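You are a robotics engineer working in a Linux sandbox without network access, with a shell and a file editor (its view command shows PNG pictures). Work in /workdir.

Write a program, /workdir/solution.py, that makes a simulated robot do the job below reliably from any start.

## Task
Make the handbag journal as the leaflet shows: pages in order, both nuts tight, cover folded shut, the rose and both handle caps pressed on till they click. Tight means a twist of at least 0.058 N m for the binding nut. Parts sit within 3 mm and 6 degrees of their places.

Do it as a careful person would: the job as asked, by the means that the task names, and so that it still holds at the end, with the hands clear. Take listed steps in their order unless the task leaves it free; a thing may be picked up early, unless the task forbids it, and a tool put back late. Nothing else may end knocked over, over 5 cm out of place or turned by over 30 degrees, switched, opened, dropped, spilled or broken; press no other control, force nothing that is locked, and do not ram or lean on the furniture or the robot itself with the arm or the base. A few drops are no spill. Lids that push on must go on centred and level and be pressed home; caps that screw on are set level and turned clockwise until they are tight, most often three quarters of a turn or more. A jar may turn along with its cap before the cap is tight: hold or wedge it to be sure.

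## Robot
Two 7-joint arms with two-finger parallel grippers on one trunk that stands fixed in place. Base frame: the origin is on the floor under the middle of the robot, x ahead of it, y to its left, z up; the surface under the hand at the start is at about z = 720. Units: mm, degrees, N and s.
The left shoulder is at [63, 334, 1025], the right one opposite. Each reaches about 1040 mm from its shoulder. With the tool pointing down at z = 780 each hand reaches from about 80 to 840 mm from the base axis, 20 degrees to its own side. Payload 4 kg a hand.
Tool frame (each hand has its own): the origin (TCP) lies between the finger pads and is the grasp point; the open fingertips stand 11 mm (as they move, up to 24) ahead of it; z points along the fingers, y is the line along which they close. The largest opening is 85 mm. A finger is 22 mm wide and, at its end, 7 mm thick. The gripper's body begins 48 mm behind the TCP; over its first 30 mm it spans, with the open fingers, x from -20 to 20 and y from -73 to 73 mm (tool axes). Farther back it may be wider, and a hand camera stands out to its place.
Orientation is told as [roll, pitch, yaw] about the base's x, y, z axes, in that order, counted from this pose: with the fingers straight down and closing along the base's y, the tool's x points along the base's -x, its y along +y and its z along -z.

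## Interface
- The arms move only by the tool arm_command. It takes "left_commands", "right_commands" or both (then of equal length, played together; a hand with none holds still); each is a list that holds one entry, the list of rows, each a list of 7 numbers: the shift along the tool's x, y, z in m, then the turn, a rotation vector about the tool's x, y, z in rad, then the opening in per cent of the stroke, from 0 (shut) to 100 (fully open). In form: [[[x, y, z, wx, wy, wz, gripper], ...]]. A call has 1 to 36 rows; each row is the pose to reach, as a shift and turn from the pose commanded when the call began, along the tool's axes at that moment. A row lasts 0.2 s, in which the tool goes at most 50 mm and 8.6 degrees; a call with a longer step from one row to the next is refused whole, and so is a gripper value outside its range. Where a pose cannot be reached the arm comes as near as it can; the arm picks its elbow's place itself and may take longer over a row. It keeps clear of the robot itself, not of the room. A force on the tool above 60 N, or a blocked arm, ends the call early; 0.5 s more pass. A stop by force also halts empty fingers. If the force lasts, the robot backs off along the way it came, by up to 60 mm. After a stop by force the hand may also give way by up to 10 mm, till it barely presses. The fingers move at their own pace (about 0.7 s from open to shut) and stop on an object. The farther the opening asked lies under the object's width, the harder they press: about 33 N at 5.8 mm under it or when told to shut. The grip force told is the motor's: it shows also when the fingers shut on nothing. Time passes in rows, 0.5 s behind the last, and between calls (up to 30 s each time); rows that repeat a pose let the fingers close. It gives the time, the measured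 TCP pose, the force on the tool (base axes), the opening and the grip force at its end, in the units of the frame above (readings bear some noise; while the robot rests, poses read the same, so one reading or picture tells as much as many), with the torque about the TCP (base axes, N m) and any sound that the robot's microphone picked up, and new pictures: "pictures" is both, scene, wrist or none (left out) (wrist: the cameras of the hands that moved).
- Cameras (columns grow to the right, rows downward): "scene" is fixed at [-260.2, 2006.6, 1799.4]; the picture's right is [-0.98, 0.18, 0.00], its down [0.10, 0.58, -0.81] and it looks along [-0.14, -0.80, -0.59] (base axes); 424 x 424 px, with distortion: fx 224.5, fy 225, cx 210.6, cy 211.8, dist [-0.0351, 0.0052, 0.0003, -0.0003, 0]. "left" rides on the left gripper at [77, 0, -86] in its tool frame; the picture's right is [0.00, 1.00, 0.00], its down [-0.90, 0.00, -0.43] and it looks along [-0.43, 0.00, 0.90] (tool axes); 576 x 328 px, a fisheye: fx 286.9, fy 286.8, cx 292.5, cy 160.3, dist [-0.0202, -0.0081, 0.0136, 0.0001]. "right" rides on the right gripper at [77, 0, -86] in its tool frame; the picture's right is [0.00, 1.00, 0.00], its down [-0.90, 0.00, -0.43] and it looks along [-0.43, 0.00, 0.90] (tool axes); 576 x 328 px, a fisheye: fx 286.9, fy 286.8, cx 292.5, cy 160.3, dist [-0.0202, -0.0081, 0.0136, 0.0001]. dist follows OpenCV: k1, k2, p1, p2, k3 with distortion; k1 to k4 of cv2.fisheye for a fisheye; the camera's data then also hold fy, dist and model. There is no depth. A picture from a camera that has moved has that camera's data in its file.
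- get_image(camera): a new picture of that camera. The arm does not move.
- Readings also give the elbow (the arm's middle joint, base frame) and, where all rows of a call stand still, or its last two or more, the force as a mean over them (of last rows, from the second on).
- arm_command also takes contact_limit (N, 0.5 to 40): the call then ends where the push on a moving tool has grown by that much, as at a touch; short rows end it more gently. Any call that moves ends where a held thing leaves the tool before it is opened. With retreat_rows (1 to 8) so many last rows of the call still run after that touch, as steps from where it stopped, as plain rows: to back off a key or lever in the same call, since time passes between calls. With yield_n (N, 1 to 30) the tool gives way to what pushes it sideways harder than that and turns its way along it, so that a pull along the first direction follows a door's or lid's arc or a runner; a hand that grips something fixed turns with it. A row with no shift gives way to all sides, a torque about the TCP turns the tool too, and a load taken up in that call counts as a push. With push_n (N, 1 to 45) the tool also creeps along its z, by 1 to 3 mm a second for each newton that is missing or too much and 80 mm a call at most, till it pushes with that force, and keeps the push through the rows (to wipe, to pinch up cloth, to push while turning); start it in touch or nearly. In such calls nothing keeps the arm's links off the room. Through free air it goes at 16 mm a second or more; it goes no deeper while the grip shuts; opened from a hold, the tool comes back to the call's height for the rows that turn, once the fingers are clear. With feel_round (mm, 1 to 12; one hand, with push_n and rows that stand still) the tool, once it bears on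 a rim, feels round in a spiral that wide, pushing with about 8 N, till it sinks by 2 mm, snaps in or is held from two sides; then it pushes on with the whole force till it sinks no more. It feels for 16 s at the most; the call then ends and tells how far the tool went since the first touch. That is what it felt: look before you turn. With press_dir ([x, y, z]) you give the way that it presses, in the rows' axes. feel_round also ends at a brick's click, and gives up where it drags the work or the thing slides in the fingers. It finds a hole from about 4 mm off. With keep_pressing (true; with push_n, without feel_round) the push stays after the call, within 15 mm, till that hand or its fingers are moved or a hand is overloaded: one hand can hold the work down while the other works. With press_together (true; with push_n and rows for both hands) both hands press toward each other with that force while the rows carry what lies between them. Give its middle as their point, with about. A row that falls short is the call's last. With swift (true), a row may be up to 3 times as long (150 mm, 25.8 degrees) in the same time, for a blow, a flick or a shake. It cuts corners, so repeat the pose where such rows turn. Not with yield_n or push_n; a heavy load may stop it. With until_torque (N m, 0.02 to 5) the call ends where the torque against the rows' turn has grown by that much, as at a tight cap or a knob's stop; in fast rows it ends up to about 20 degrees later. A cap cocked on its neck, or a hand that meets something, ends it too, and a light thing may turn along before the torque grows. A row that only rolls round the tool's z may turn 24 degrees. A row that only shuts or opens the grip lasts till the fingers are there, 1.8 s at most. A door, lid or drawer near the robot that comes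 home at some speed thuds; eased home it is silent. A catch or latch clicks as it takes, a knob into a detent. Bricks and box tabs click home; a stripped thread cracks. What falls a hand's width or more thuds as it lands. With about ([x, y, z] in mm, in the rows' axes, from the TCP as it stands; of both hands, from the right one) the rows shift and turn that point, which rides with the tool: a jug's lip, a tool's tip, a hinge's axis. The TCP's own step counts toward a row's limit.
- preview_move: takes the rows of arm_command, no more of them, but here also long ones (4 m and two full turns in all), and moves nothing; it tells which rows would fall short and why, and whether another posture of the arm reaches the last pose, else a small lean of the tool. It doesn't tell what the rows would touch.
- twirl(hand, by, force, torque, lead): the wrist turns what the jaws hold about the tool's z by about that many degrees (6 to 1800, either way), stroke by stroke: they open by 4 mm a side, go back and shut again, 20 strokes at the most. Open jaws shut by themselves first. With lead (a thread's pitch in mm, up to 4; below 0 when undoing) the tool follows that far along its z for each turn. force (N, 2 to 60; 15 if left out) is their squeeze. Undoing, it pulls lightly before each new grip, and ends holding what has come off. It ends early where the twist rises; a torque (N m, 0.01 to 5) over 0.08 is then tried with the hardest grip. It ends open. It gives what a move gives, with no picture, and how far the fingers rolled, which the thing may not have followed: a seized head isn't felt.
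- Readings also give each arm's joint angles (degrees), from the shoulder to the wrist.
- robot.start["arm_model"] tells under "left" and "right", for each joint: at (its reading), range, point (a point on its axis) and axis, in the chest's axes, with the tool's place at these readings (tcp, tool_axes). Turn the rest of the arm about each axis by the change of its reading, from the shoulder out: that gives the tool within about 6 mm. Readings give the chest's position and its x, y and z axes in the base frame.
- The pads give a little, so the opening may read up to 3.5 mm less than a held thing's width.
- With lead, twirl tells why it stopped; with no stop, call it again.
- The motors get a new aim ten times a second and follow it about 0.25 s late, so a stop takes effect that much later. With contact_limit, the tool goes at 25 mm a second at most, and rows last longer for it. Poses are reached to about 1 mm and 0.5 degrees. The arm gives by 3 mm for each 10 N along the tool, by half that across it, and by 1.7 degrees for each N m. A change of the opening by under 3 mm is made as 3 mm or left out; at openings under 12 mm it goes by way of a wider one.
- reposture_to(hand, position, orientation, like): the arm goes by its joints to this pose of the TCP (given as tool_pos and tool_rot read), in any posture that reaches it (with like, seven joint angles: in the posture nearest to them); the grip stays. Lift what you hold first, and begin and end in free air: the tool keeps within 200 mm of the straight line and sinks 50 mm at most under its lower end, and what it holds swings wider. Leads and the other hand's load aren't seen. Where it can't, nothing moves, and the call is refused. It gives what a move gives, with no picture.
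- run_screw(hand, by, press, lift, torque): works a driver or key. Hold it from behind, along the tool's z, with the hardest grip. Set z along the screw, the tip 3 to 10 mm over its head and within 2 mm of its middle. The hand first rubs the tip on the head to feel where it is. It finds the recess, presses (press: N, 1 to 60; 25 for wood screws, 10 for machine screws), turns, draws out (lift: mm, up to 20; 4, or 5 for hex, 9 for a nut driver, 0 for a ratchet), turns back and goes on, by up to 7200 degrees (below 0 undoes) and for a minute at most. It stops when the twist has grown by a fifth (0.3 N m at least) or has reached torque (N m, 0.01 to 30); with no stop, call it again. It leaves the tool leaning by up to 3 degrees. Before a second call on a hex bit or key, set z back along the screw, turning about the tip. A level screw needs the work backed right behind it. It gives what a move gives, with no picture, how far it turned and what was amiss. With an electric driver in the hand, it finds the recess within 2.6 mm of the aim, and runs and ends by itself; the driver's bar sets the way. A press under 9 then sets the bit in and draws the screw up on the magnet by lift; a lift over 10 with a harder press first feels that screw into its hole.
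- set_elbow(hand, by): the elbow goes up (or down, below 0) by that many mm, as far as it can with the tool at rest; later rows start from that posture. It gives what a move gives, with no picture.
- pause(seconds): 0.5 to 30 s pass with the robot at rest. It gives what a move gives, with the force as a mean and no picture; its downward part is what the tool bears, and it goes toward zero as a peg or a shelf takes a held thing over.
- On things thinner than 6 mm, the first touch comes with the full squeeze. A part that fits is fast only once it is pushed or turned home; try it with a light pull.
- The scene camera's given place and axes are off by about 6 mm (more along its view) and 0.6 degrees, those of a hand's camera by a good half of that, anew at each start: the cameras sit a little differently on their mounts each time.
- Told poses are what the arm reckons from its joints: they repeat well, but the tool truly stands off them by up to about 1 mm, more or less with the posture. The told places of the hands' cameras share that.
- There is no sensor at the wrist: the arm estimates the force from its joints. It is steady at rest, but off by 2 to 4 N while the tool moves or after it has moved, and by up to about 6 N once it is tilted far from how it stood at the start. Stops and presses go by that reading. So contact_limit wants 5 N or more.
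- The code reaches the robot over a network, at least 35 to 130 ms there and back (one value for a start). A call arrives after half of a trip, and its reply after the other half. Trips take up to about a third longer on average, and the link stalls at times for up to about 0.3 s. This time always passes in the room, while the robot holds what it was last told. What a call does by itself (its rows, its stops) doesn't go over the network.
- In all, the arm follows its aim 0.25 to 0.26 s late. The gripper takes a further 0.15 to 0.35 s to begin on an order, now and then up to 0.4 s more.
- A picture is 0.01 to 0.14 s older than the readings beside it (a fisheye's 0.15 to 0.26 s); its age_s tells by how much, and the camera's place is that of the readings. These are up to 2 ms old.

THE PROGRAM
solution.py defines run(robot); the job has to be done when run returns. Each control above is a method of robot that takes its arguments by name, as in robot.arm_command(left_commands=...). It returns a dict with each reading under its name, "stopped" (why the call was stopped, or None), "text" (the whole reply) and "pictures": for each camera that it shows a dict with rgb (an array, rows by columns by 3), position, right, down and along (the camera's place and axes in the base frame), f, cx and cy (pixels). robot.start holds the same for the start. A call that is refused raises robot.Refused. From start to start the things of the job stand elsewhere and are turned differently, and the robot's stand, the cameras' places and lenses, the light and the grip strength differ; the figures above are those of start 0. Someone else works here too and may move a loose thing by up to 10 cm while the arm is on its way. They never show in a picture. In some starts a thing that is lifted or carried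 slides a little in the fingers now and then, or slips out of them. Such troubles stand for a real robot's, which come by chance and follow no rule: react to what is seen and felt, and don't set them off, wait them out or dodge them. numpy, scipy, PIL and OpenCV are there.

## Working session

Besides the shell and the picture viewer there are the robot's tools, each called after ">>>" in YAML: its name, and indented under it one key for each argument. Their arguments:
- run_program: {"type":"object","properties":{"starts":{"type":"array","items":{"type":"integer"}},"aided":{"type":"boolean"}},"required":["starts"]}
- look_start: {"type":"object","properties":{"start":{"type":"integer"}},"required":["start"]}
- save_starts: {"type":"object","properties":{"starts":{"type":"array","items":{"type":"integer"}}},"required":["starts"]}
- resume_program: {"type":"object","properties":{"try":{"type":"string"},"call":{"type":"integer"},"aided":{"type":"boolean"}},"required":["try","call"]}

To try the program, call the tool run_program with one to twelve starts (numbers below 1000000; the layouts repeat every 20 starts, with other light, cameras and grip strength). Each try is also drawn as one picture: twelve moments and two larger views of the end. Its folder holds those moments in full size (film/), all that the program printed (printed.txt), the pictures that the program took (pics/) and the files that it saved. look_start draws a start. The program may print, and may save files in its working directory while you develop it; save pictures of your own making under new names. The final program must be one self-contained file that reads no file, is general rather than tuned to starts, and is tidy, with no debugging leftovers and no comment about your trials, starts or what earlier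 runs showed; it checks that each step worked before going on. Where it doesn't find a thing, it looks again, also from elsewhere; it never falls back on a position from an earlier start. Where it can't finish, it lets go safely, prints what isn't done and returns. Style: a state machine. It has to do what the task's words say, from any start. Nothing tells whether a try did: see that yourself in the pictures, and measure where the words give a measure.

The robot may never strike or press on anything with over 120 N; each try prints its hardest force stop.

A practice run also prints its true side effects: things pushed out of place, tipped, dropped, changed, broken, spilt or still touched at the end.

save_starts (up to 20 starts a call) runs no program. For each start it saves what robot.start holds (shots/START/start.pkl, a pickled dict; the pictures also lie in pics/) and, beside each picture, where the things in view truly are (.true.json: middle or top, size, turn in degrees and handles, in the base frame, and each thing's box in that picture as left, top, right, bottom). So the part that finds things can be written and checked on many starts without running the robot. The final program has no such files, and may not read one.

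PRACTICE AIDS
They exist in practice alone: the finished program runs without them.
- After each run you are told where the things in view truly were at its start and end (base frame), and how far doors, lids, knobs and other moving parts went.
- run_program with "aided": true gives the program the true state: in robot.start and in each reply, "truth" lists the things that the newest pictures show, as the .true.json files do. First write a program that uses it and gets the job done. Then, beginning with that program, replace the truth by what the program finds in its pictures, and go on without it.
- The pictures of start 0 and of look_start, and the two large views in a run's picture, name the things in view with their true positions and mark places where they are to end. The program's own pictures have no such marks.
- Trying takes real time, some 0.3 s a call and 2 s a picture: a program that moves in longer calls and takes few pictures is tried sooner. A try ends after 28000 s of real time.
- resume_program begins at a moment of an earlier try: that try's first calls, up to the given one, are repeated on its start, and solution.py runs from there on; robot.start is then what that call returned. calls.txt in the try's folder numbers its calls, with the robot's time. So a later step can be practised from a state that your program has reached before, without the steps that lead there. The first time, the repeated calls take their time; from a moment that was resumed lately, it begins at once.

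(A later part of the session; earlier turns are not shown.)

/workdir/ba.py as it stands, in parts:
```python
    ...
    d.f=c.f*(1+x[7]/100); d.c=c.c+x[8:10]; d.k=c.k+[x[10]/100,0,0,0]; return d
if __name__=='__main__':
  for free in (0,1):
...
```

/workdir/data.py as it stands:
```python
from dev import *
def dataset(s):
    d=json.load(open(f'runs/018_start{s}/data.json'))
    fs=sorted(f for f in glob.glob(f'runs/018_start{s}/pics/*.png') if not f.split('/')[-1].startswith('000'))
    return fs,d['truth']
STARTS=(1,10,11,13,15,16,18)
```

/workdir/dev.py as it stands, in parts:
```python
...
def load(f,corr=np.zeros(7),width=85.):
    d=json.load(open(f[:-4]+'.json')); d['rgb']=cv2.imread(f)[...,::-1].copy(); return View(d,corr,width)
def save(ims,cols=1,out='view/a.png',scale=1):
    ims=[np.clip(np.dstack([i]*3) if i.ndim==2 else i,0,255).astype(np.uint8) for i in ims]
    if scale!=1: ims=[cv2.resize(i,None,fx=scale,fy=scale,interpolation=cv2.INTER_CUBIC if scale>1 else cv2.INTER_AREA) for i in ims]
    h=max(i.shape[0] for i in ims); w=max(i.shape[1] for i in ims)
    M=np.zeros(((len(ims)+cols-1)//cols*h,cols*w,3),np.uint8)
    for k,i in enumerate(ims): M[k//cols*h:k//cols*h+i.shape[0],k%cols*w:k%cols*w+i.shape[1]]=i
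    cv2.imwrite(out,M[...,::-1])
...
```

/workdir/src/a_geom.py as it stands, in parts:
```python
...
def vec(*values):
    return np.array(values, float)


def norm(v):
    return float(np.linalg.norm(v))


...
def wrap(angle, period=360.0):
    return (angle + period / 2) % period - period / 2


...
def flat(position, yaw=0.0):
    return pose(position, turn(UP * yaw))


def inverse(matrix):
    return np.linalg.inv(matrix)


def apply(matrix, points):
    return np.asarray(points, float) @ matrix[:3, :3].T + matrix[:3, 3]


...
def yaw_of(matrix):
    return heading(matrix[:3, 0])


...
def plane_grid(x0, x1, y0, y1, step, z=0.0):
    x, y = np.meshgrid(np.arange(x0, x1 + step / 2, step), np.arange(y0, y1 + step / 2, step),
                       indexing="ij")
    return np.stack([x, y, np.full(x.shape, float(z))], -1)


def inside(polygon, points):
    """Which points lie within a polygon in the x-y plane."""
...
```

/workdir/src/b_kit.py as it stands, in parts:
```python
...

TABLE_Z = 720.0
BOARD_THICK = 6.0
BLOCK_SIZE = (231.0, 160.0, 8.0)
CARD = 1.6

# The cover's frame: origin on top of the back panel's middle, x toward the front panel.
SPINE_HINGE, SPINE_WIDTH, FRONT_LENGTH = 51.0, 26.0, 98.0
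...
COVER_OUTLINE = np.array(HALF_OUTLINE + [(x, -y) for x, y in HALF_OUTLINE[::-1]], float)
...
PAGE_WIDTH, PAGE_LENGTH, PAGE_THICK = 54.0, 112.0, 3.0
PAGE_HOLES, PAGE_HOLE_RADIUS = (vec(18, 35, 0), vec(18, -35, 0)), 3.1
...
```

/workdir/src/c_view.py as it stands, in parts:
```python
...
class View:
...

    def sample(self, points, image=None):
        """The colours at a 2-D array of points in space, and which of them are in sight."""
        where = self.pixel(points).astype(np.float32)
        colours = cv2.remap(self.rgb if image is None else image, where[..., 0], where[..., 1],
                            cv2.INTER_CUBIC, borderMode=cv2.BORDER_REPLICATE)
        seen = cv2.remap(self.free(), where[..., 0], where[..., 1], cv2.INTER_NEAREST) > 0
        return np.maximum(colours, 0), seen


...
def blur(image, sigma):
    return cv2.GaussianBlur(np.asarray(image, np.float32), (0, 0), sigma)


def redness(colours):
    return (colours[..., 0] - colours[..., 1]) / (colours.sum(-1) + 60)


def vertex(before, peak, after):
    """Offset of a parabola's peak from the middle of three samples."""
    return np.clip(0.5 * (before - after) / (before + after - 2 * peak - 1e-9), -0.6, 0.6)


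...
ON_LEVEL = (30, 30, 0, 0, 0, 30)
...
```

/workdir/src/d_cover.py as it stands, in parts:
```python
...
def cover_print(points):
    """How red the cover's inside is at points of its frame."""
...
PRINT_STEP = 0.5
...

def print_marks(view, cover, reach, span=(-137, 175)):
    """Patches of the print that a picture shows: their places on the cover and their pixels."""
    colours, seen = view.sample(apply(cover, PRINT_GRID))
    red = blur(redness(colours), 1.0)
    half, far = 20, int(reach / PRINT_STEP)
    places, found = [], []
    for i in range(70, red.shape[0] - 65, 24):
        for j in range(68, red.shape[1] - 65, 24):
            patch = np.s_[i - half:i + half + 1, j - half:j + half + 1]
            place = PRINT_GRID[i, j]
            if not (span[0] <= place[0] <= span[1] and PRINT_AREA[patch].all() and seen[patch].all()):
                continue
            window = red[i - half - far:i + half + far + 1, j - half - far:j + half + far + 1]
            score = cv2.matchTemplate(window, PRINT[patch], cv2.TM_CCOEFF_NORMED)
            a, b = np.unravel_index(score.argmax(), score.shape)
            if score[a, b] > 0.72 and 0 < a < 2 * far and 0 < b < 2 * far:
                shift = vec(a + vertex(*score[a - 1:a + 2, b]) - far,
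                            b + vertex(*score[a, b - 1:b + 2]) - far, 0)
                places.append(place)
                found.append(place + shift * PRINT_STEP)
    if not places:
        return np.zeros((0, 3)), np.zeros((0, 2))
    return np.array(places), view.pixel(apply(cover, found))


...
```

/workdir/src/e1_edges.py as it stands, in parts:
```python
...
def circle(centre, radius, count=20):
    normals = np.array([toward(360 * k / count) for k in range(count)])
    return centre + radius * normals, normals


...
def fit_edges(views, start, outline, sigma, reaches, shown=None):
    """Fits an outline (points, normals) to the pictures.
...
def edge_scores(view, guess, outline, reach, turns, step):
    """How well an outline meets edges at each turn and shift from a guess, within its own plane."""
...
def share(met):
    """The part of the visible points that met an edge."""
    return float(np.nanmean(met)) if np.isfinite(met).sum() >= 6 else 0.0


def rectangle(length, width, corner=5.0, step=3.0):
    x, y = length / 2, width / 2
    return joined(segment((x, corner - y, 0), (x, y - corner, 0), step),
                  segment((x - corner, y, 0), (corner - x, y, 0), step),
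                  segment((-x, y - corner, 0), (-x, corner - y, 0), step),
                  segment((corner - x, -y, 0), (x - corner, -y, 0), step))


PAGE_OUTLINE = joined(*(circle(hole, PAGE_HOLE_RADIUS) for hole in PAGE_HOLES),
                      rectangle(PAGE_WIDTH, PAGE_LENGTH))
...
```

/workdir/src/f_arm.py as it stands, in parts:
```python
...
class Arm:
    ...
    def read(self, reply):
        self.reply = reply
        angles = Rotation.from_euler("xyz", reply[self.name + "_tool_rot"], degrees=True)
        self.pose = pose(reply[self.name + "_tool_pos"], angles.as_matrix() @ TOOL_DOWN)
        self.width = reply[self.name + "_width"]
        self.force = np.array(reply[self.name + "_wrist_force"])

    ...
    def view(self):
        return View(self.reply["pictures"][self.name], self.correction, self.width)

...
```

```bash
cd /workdir; python3 - <<'E'
import re
s=open('src/c_view.py').read()
s=s.replace('''def vertex(before''','''def warmth(colours):
    return (colours[..., 0] - colours[..., 2]) / (colours.sum(-1) + 60)


def detail(image, seen, fine, broad):
    """An image less its surroundings, of which only the parts in sight count."""
    weight = seen.astype(np.float32)
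    return (blur(image, fine) - blur(image * weight, broad) / (blur(weight, broad) + 1e-3)) * weight


def best_match(image, grid, template, turns):
    """The pose on an image's grid at which a square template matches best, and its score."""
    size, best = template.shape[0], (None, -np.inf)
    for angle in turns:
        turned = cv2.warpAffine(template, cv2.getRotationMatrix2D((size // 2, size // 2), angle, 1),
                                (size, size))
        score = cv2.filter2D(image, -1, turned, borderType=cv2.BORDER_CONSTANT)
        if score.max() > best[1]:
            best = flat(grid[np.unravel_index(score.argmax(), score.shape)], angle), float(score.max())
    return best


def peaks(score, spacing, least):
    """The cells at which a map has its local maxima, the highest first."""
    cells = np.argwhere((score == ndimage.maximum_filter(score, 2 * spacing + 1)) & (score > least))
    return sorted(map(tuple, cells), key=lambda cell: -score[cell])


def vertex(before''')
s=s.replace('''    def sample(self''','''    def overhead(self, z, step, reach=1.1):
        """The level plane at a height as the picture shows it: its points, colours and what is in sight."""
        radius = step * round(reach * (self.position[2] - z) / step)
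        grid = plane_grid(-radius, radius, -radius, radius, step, z) + self.position * [1, 1, 0]
        return (grid, *self.sample(grid))

    def sample(self''')
open('src/c_view.py','w').write(s)
s=open('src/d_cover.py').read()
s=s.replace('''def print_marks(''','''def pattern(red, seen):
    """The print's pattern in an image of 2 mm cells, evened out for light and shade."""
    marks = detail(red, seen, 0.6, 5)
    return marks / np.sqrt(blur(marks ** 2, 10) + 0.008 ** 2)


def spot_cover(view):
    """The cover's rough pose anywhere in a picture, and how well it matches."""
    cells = plane_grid(-190, 190, -190, 190, PRINT_STEP)
    area = inside(COVER_OUTLINE, cells[::4, ::4])
    template = pattern(blur(cover_print(cells), 3)[::4, ::4], area) / np.float32(area.sum())
    grid, colours, seen = view.overhead(BLOCK_Z, 2.0)
    return best_match(pattern(redness(colours), seen), grid, template, np.arange(0, 360, 2.0))


def under_cover(cover, points, margin=3.0):
    local = apply(inverse(cover), points)
    return inside(COVER_OUTLINE + margin * np.sign(COVER_OUTLINE), local)


def spot_block(view, cover):
    """The pose of the pressing block's top, x along it, from the wooden rim that shows beside the cover."""
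    cells = plane_grid(-150, 150, -150, 150, 1.5)
    outside = (abs(cells[..., :2]) - np.array(BLOCK_SIZE) / 2).max(-1)
    template = np.float32(-outside * np.exp(-outside ** 2 / 8))
    grid, colours, seen = view.overhead(BLOCK_Z, 1.5)
    wood = np.clip(detail(warmth(colours), seen & ~under_cover(cover, grid), 0.5, 4), -0.03, 0.03) / 0.03
    block, score = best_match(wood, grid, template / abs(template).sum(), np.arange(75, 105.1, 0.75))
    return block, score


def print_marks(''')
open('src/d_cover.py','w').write(s)
s=open('src/b_kit.py').read()
s=s.replace('''TABLE_Z = 720.0
BOARD_THICK = 6.0
BLOCK_SIZE = (231.0, 160.0, 8.0)
CARD = 1.6
''','''TABLE_Z = 720.0
BOARD_Z = TABLE_Z + 6
BLOCK_Z = BOARD_Z + 8
BLOCK_SIZE = (231.0, 160.0)
CARD = 1.6
''')
open('src/b_kit.py','w').write(s)
E
cat >> data.py <<'E'
def start_truth(s):
    T={}
    for c in('scene','left','right'):
        for t in json.load(open(f'shots/{s}/pics/000_{c}.true.json'))['things']: T[t['name'],tuple(t['centre'])]=t
    return list(T.values())
def named(T,n): return [t for t in T if t['name']==n]
def board_of(T):
    pg=sorted(named(T,'board page'),key=lambda t:t['centre'][1])
    return flat(pg[2]['centre'],pg[2]['yaw']+90) if len(pg)==5 else None
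E
cat > t2.py <<'E'
from data import *
for s in range(20):
    T=start_truth(s); b=board_of(T); bl=named(T,'pressing block')
    true=vec(*bl[0]['centre']) if bl else apply(b,(165,-4,0))
    V=[load(f'shots/{s}/pics/000_{h}.png') for h in('left','right')]
    if s in STARTS: V+=[load(f) for f in dataset(s)[0][:4]]
    out=''; t0=time.time()
    C=[spot_cover(v) for v in V]; best=max(C,key=lambda c:c[1])[0]
    for v,(c,sc) in zip(V,C):
        k,a=spot_block(v,c if sc>.4 else best)
        out+=f' | {sc:.2f} {(k[:2,3]-true[:2]).round()} {yaw_of(k):.1f} {a:.2f}'
    print(s,bl[0]['yaw']+180 if bl else '?',out,round((time.time()-t0)/len(V),1))
E
python3 t2.py
```

```text
0 ?  | 0.89 [-6. 21.] 92.3 0.40 | 0.76 [-2. -5.] 92.3 0.46 2.3
1 ?  | 0.49 [-321.  115.] 89.2 0.29 | 0.24 [-317. -277.] 90.0 0.30 | 0.72 [-8. -2.] 89.2 0.31 | 0.52 [-7. -5.] 90.0 0.39 | 0.24 [ -6. -10.] 89.2 0.30 | 0.77 [-6. -1.] 90.0 0.33 1.9
2 90.0  | 0.70 [  1. -16.] 90.8 0.38 | 0.74 [-5.  1.] 90.0 0.56 2.2
3 90.0  | 0.72 [-1.  0.] 90.0 0.56 | 0.90 [ 1. -8.] 90.0 0.57 2.4
4 ?  | 0.90 [-5.  1.] 89.2 0.34 | 0.85 [-5.  1.] 90.0 0.36 2.0
5 90.0  | 1.00 [-0. -1.] 90.0 0.44 | 0.90 [-7. -6.] 90.0 0.42 2.1
6 ?  | 0.41 [172. 243.] 90.0 0.30 | 0.94 [-3. -7.] 90.0 0.50 2.0
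7 ?  | 0.90 [0. 2.] 90.8 0.45 | 0.93 [ 1. -3.] 90.8 0.46 2.2
8 ?  | 0.91 [-3.  2.] 90.0 0.45 | 0.92 [-4. -5.] 89.2 0.45 2.0
9 ?  | 0.70 [-4.  2.] 90.0 0.26 | 0.94 [ 1. -7.] 90.0 0.47 2.0
10 90.0  | 0.77 [ -6. 567.] 90.0 0.25 | 0.55 [-1.  2.] 90.0 0.57 | 0.80 [1. 6.] 90.0 0.42 | 0.77 [1. 0.] 90.0 0.68 | 0.35 [ 1. -2.] 90.0 0.70 | 0.76 [171. 139.] 90.0 0.24 2.0
11 92.0  | 0.88 [-5. 23.] 91.5 0.38 | 0.62 [-1.  4.] 92.3 0.51 | 0.75 [-76. 508.] 90.0 0.25 | 0.84 [-4.  1.] 91.5 0.40 | 0.66 [-5. -2.] 92.3 0.46 | 0.66 [165.  58.] 91.5 0.28 1.9
12 ?  | 0.84 [1. 6.] 90.0 0.37 | 0.95 [ 3. -5.] 90.0 0.42 2.3
13 ?  | 0.43 [160. 270.] 91.5 0.40 | 0.87 [-8. -3.] 92.3 0.42 | 0.90 [-5.  3.] 91.5 0.49 | 0.95 [-5. -2.] 91.5 0.50 | 0.86 [-3. -6.] 91.5 0.43 | 0.88 [169. -94.] 91.5 0.31 1.8
14 ?  | 0.85 [-13.   1.] 91.5 0.38 | 0.71 [-6.  2.] 91.5 0.33 2.2
15 90.0  | 0.79 [1. 8.] 90.0 0.36 | 0.63 [3. 3.] 90.0 0.59 | 0.80 [1. 6.] 90.0 0.44 | 0.79 [2. 1.] 90.0 0.75 | 0.44 [ 2. -1.] 90.0 0.72 | 0.76 [172.  88.] 90.0 0.27 1.9
16 ?  | 0.87 [-4.  4.] 91.5 0.37 | 0.87 [-7. -3.] 92.3 0.38 | 0.73 [-4.  6.] 91.5 0.35 | 0.92 [-2.  2.] 91.5 0.44 | 0.86 [-1.  0.] 91.5 0.39 | 0.86 [-1.  1.] 91.5 0.40 2.0
17 ?  | 0.72 [-11.   6.] 90.0 0.36 | 0.83 [-7. -8.] 90.0 0.38 2.1
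18 ?  | 0.68 [-309.  117.] 90.0 0.29 | 0.73 [-5. -2.] 90.0 0.46 | 0.57 [-195.  574.] 90.0 0.31 | 0.82 [-3.  5.] 90.0 0.47 | 0.57 [-4. -1.] 90.0 0.48 | 0.81 [4. 8.] 90.0 0.49 1.7
19 89.0  | 0.77 [-8.  6.] 89.2 0.35 | 0.94 [-2. -6.] 89.2 0.47 2.2
```

```bash
cd /workdir; python3 - <<'E'
s=open('src/d_cover.py').read()
a=s.index('def spot_block'); b=s.index('def print_marks')
s=s[:a]+'''def spot_block(view, cover, step=1.0):
    """The pose of the pressing block's top, x along it, from the wooden rim that shows beside the cover."""
    half_length, half_width = (int(size / 2 / step) for size in BLOCK_SIZE)
    best = None, 0.0
    for yaw in np.arange(78, 102.1, 0.75):
        grid, colours, seen = view.overhead(BLOCK_Z, step, yaw)
        if cover is not None:
            seen &= ~under_cover(cover, grid)
        rise = [np.clip(slope / 0.012, -1, 1) * seen for slope in np.gradient(blur(warmth(colours), 1.2), step)]
        ends = ndimage.uniform_filter1d(rise[0], 2 * half_width, 1)
        sides = ndimage.uniform_filter1d(rise[1], 2 * half_length, 0)
        score = np.cbrt(np.maximum(np.roll(sides, half_width, 1), 0) * np.maximum(-np.roll(sides, -half_width, 1), 0)
                        * (np.roll(ends, half_length, 0) - np.roll(ends, -half_length, 0)))
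        if score.max() > best[1]:
            best = flat(grid[np.unravel_index(score.argmax(), score.shape)], yaw), float(score.max())
    return best


'''+s[b:]
s=s.replace('''    local = apply(inverse(cover), points)
    return inside(COVER_OUTLINE + margin * np.sign(COVER_OUTLINE), local)''','''    outline = np.c_[COVER_OUTLINE + margin * np.sign(COVER_OUTLINE), np.zeros(len(COVER_OUTLINE))]
    return inside(apply(cover, outline)[:, :2], points)''')
open('src/d_cover.py','w').write(s)
s=open('src/c_view.py').read()
a=s.index('    def overhead'); b=s.index('    def sample')
s=s[:a]+'''    def overhead(self, z, step, yaw=0.0, reach=1.1):
        """The level plane at a height as the picture shows it: its points, colours and what is in sight."""
        radius = step * round(reach * (self.position[2] - z) / step)
        grid = apply(flat((*self.position[:2], z), yaw), plane_grid(-radius, radius, -radius, radius, step))
        return (grid, *self.sample(grid))

'''+s[b:]
open('src/c_view.py','w').write(s)
E
sed -i 's/k,a=spot_block(v,c if sc>.4 else best)/k,a=spot_block(v,c if sc>.4 else best,1.5)/' t2.py; python3 t2.py
```

```text
0 ?  | 0.89 [-190.  -92.] 89.2 0.61 | 0.76 [-3. -6.] 93.0 0.72 3.8
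1 ?  | 0.49 [-176.  505.] 90.0 0.53 | 0.24 [-0. -1.] 90.0 0.40 | 0.72 [-171.  527.] 89.2 0.71 | 0.52 [-6. -7.] 89.2 0.61 | 0.24 [-5. -9.] 87.8 0.46 | 0.77 [ -4. -13.] 90.0 0.79 3.0
2 90.0  | 0.70 [  4. -16.] 90.8 0.65 | 0.74 [-4.  1.] 90.0 0.80 3.5
3 90.0  | 0.72 [-1.  2.] 90.0 0.90 | 0.90 [ 0. -6.] 89.2 0.91 4.1
4 ?  | 0.90 [-4. -2.] 89.2 0.66 | 0.85 [-3.  2.] 90.0 0.54 3.2
5 90.0  | 1.00 [-66. 504.] 88.5 0.75 | 0.90 [-7. -3.] 90.0 0.68 3.3
6 ?  | 0.41 [-1.  8.] 88.5 0.46 | 0.94 [-3. -9.] 90.0 0.71 3.1
7 ?  | 0.90 [0. 3.] 91.5 0.73 | 0.93 [ 2. -3.] 90.8 0.72 3.6
8 ?  | 0.91 [-2.  0.] 89.2 0.73 | 0.92 [-5. -3.] 88.5 0.69 3.1
9 ?  | 0.70 [-170.  653.] 89.2 0.58 | 0.94 [ 2. -7.] 89.2 0.71 2.9
10 90.0  | 0.77 [ 38. 567.] 88.5 0.40 | 0.55 [ 0. -1.] 90.8 1.07 | 0.80 [-1.  6.] 90.0 0.64 | 0.77 [ 1. -1.] 90.0 1.10 | 0.35 [ 3. -4.] 90.0 1.21 | 0.76 [4. 4.] 90.0 0.62 2.8
11 92.0  | 0.88 [ -2. -96.] 90.0 0.59 | 0.62 [0. 4.] 91.5 0.81 | 0.75 [-77. 508.] 89.2 0.44 | 0.84 [-5.  1.] 91.5 0.68 | 0.66 [-3. -2.] 91.5 0.76 | 0.66 [ -2. -16.] 92.3 0.85 2.8
12 ?  | 0.84 [-70. 510.] 87.8 0.70 | 0.95 [ 3. -4.] 90.0 0.65 3.7
13 ?  | 0.43 [-5.  8.] 92.3 0.50 | 0.87 [-6. -1.] 92.3 0.58 | 0.90 [-6.  3.] 90.8 0.74 | 0.95 [-4. -2.] 90.8 0.73 | 0.86 [-4. -4.] 91.5 0.69 | 0.88 [-1. -1.] 91.5 0.35 2.9
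14 ?  | 0.85 [ -10. -143.] 90.0 0.66 | 0.71 [-191.   91.] 90.0 0.64 3.8
15 90.0  | 0.79 [  2. -20.] 90.0 0.51 | 0.63 [4. 3.] 90.8 0.94 | 0.80 [ -2. -62.] 87.0 0.90 | 0.79 [ 2. -1.] 90.0 1.04 | 0.44 [ 4. -1.] 90.0 1.04 | 0.76 [ 4. -2.] 90.0 0.93 3.0
16 ?  | 0.87 [-2.  4.] 91.5 0.59 | 0.87 [-7. -4.] 91.5 0.56 | 0.73 [-3.  4.] 91.5 0.51 | 0.92 [-2.  5.] 91.5 0.62 | 0.86 [-0.  3.] 91.5 0.59 | 0.86 [-0.  2.] 91.5 0.61 3.3
17 ?  | 0.72 [-10.   6.] 88.5 0.47 | 0.83 [ -6. -10.] 89.2 0.53 3.5
18 ?  | 0.68 [-159.  574.] 89.2 0.55 | 0.73 [-4. -4.] 90.8 0.62 | 0.57 [-189.  -76.] 87.0 0.47 | 0.82 [-3.  3.] 90.8 0.66 | 0.57 [-4. -2.] 90.0 0.61 | 0.81 [1. 4.] 90.0 0.71 2.7
19 89.0  | 0.77 [ -8. -91.] 89.2 0.92 | 0.94 [-1. -4.] 89.2 0.70 3.3
```

```bash
cd /workdir; python3 - <<'E'
s=open('src/d_cover.py').read()
a=s.index('def spot_block'); b=s.index('def print_marks')
s=s[:a]+'''def spot_block(view, cover):
    """The pose of the pressing block's top, x along it, from the wooden rim that shows beside the cover."""
    outside = (abs(plane_grid(-150, 150, -150, 150, 1.5)[..., :2]) - np.array(BLOCK_SIZE) / 2).max(-1)
    rim = np.float32(-outside * np.exp(-outside ** 2 / 12))
    grid, colours, seen = view.overhead(BLOCK_Z, 1.5)
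    hidden = under_cover(cover, grid)
    wood = np.clip(detail(warmth(colours), seen & ~hidden, 0.5, 5) / 0.05, -1, 1)
    return best_match(wood, grid, rim / abs(rim).sum(), np.arange(78, 102.1, 0.75), 0.85 * hidden)


'''+s[b:]
open('src/d_cover.py','w').write(s)
s=open('src/c_view.py').read()
a=s.index('    def overhead'); b=s.index('    def sample')
s=s[:a]+'''    def overhead(self, z, step, reach=1.1):
        """The level plane at a height as the picture shows it: its points, colours and what is in sight."""
        radius = step * round(reach * (self.position[2] - z) / step)
        grid = plane_grid(-radius, radius, -radius, radius, step, z) + self.position * [1, 1, 0]
        return (grid, *self.sample(grid))

'''+s[b:]
a=s.index('def best_match'); b=s.index('def peaks')
s=s[:a]+'''def correlate(image, template):
    return cv2.filter2D(np.float32(image), -1, np.float32(template), borderType=cv2.BORDER_CONSTANT)


def best_match(image, grid, template, turns, excused=None):
    """The pose on an image's grid at which a square template matches best, and its score."""
    size, best = template.shape[0], (None, -np.inf)
    for angle in turns:
        turned = cv2.warpAffine(template, cv2.getRotationMatrix2D((size // 2, size // 2), angle, 1),
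                                (size, size))
        score = correlate(image, turned)
        if excused is not None:
            score /= 1 - correlate(excused, abs(turned))
        if score.max() > best[1]:
            best = flat(grid[np.unravel_index(score.argmax(), score.shape)], angle), float(score.max())
    return best


'''+s[b:]
open('src/c_view.py','w').write(s)
E
sed -i 's/best,1.5)/best)/' t2.py; python3 t2.py
```

```text
0 ?  | 0.89 [-6. 20.] 92.3 0.47 | 0.76 [-4. -5.] 93.0 0.46 2.7
1 ?  | 0.49 [-321.  115.] 89.2 0.27 | 0.24 [-2.  0.] 90.0 0.32 | 0.72 [-10.  -0.] 90.0 0.36 | 0.52 [-7. -5.] 90.0 0.45 | 0.24 [ -6. -10.] 89.2 0.25 | 0.77 [-6. 22.] 90.0 0.43 2.2
2 90.0  | 0.70 [  1. -16.] 90.8 0.49 | 0.74 [-5.  1.] 90.0 0.69 2.5
3 90.0  | 0.72 [-1.  0.] 90.0 0.66 | 0.90 [ 1. -8.] 90.0 0.66 2.7
4 ?  | 0.90 [-5. -1.] 89.2 0.49 | 0.85 [-5.  1.] 90.0 0.46 2.1
5 90.0  | 1.00 [-0. -1.] 90.0 0.61 | 0.90 [-7. -6.] 90.0 0.63 2.4
6 ?  | 0.41 [172. 125.] 90.0 0.25 | 0.94 [-3. -7.] 90.0 0.63 2.3
7 ?  | 0.90 [0. 2.] 90.8 0.62 | 0.93 [ 1. -3.] 90.8 0.60 2.5
8 ?  | 0.91 [-3.  1.] 90.0 0.63 | 0.92 [-4. -5.] 89.2 0.58 2.2
9 ?  | 0.70 [-4.  2.] 90.0 0.29 | 0.94 [ 1. -7.] 90.0 0.58 2.1
10 90.0  | 0.77 [170. 272.] 90.0 0.18 | 0.55 [-1.  2.] 90.0 0.60 | 0.80 [1. 6.] 90.0 0.41 | 0.77 [1. 0.] 90.0 0.65 | 0.35 [ 1. -2.] 90.0 0.63 | 0.76 [3. 5.] 90.0 0.25 2.2
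11 92.0  | 0.88 [-5. 23.] 91.5 0.47 | 0.62 [-1.  4.] 92.3 0.65 | 0.75 [-76. 508.] 90.0 0.22 | 0.84 [-4.  1.] 91.5 0.49 | 0.66 [-5. -2.] 92.3 0.57 | 0.66 [-3. 32.] 92.3 0.37 2.2
12 ?  | 0.84 [1. 7.] 90.0 0.48 | 0.95 [ 3. -5.] 90.0 0.53 2.8
13 ?  | 0.43 [160. 270.] 91.5 0.37 | 0.87 [-8. -3.] 92.3 0.54 | 0.90 [-5.  3.] 91.5 0.64 | 0.95 [-5. -2.] 91.5 0.66 | 0.86 [-3. -6.] 91.5 0.56 | 0.88 [35.  0.] 91.5 0.41 2.2
14 ?  | 0.85 [-13.   3.] 91.5 0.50 | 0.71 [-6.  2.] 91.5 0.41 2.6
15 90.0  | 0.79 [ 1. 89.] 90.0 0.42 | 0.63 [3. 3.] 90.0 0.65 | 0.80 [ 1. 52.] 90.0 0.50 | 0.79 [2. 1.] 90.0 0.81 | 0.44 [ 2. -1.] 90.0 0.78 | 0.76 [ 2. 93.] 90.0 0.32 2.2
16 ?  | 0.87 [-4.  4.] 91.5 0.50 | 0.87 [-7. -3.] 92.3 0.46 | 0.73 [-4.  6.] 91.5 0.45 | 0.92 [-2.  2.] 91.5 0.59 | 0.86 [-1.  0.] 91.5 0.53 | 0.86 [-1.  1.] 91.5 0.55 2.2
17 ?  | 0.72 [-11.   6.] 90.0 0.39 | 0.83 [-7. -8.] 90.0 0.47 2.4
18 ?  | 0.68 [-309.  142.] 90.0 0.28 | 0.73 [-5. -2.] 90.0 0.56 | 0.57 [-3. 22.] 90.0 0.34 | 0.82 [-3.  5.] 90.0 0.59 | 0.57 [-4. -1.] 90.0 0.55 | 0.81 [4. 8.] 90.0 0.67 2.1
19 89.0  | 0.77 [-6. 27.] 89.2 0.45 | 0.94 [-2. -6.] 89.2 0.61 2.5
```

```bash
cd /workdir; cat > t3.py <<'E'
from data import *
PAGE_Z=737.
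def spot_pages(view,cover):
    turns=np.arange(0,180,3.0); step=2.0
    reach=min(1.1*(view.position[2]-PAGE_Z),330)
    centre=flat((*view.position[:2],PAGE_Z))
    scores=edge_scores(view,centre,rectangle(PAGE_WIDTH,PAGE_LENGTH,step=4),reach,turns,step)
    best=scores.max(0); out=[]
    for i,j in peaks(best,12,0.3)[:12]:
        g=centre@flat((vec(i,j,0)-[len(best)//2,len(best)//2,0])*step,turns[scores[:,i,j].argmax()])
        if cover is not None and under_cover(cover,g[:3,3]): continue
        fits=[fit_edges([view],g@flat((0,0,0),f),PAGE_OUTLINE,ON_LEVEL,(2.5,1.5,1.5)) for f in (0,180)]
        def holes(p):
            c,seen=view.sample(apply(p,np.array([np.r_[circle(h,1.2,8)[0],circle(h,6,16)[0]] for h in PAGE_HOLES])))
            b=c.sum(-1); return np.min(1-b[:,:8].mean(1)/(b[:,8:].mean(1)+1))
        p,met=max(fits,key=lambda f:holes(f[0]))
        c,seen=view.sample(apply(p,plane_grid(-24,10,-52,52,1)))
        out.append((p,best[i,j],holes(p),share(met[40:]),seen.mean(),c[seen].mean(0) if seen.any() else np.zeros(3)))
    return out
NAMES='yellow cream kraft pink green'.split()
if __name__=='__main__':
  rows=[]
  for s in range(20):
    T=start_truth(s); pg=sorted(named(T,'board page'),key=lambda t:t['centre'][1])
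    F=[f'shots/{s}/pics/000_{h}.png' for h in('left','right')]
    if s in STARTS: F+=dataset(s)[0][:7]
    for f in F:
        v=load(f); t0=time.time()
        for p,a,h,m,seen,c in spot_pages(v,None):
            d=[norm(p[:2,3]-t['centre'][:2]) for t in pg]; k=int(np.argmin(d))
            ok=d[k]<16 and abs(wrap(yaw_of(p)-pg[k]['yaw']-180))<5
            rows.append((s,f[-12:-4],NAMES[k] if ok else ('flip' if d[k]<16 else 'none'),a,h,m,seen,*c,v.position[2]-737))
    print(s,round(time.time()-t0,1),end='; ')
  import pickle; pickle.dump(rows,open('view/pages.pkl','wb'))
E
python3 t3.py; python3 - <<'E'
import pickle,numpy as np
import cv2
rows=pickle.load(open('/workdir/view/pages.pkl','rb'))
im=np.full((600,1800,3),255,np.uint8)
C={'yellow':(0,200,220),'cream':(120,120,120),'kraft':(0,80,160),'pink':(200,100,255),'green':(0,180,0),'none':(0,0,0),'flip':(255,0,0)}
for r in rows:
    s,f,n,a,h,m,seen,R,G,B,z=r
    cv2.circle(im,(int(a*600),int(500-h*500)),2,C[n],-1)
    if n not in('none','flip'):
        t=R+G+B
        cv2.circle(im,(int(900+(R-G)/t*1800),int(400-((R+G)/2-B)/t*1400)),2,C[n],-1)
    cv2.circle(im,(int(1250+m*500),int(500-h*500)),2,C[n],-1)
cv2.line(im,(900,0),(900,600),(200,200,200));cv2.line(im,(600,400),(1200,400),(200,200,200));cv2.line(im,(0,500),(600,500),(200,200,200))
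cv2.imwrite('/workdir/view/a.png',im)
from collections import Counter
print(Counter(r[2] for r in rows))
E
```

```text
0 0.6; 1 0.4; 2 0.6; 3 0.6; 4 0.6; 5 0.6; 6 0.6; 7 0.6; 8 0.6; 9 0.6; 10 0.4; 11 0.4; 12 0.6; 13 0.4; 14 0.6; 15 0.4; 16 0.4; 17 0.6; 18 0.4; 19 0.6; Counter({'none': 787, 'pink': 59, 'kraft': 58, 'cream': 47, 'green': 45, 'yellow': 43, 'flip': 27})
```

View /workdir/view/a.png

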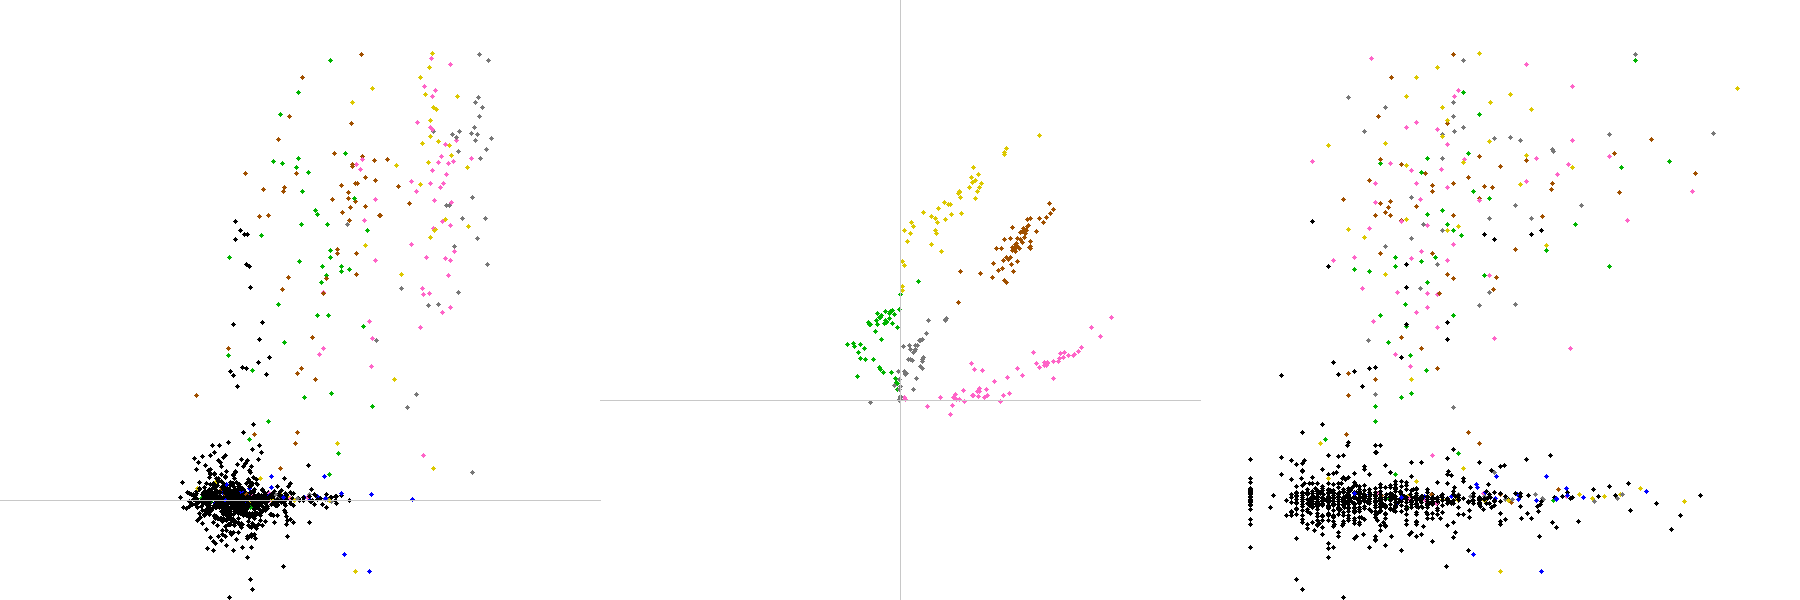

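```bash
cd /workdir; python3 - <<'E'
from data import *
ims=[]
for s in (1,13,16,18):
    fs,T=dataset(s)
    ims+=[load(f).rgb for f in (fs[4:7] if s!=16 else fs[4:7])]
save(ims,3)
E
```

```text
(no output)
```

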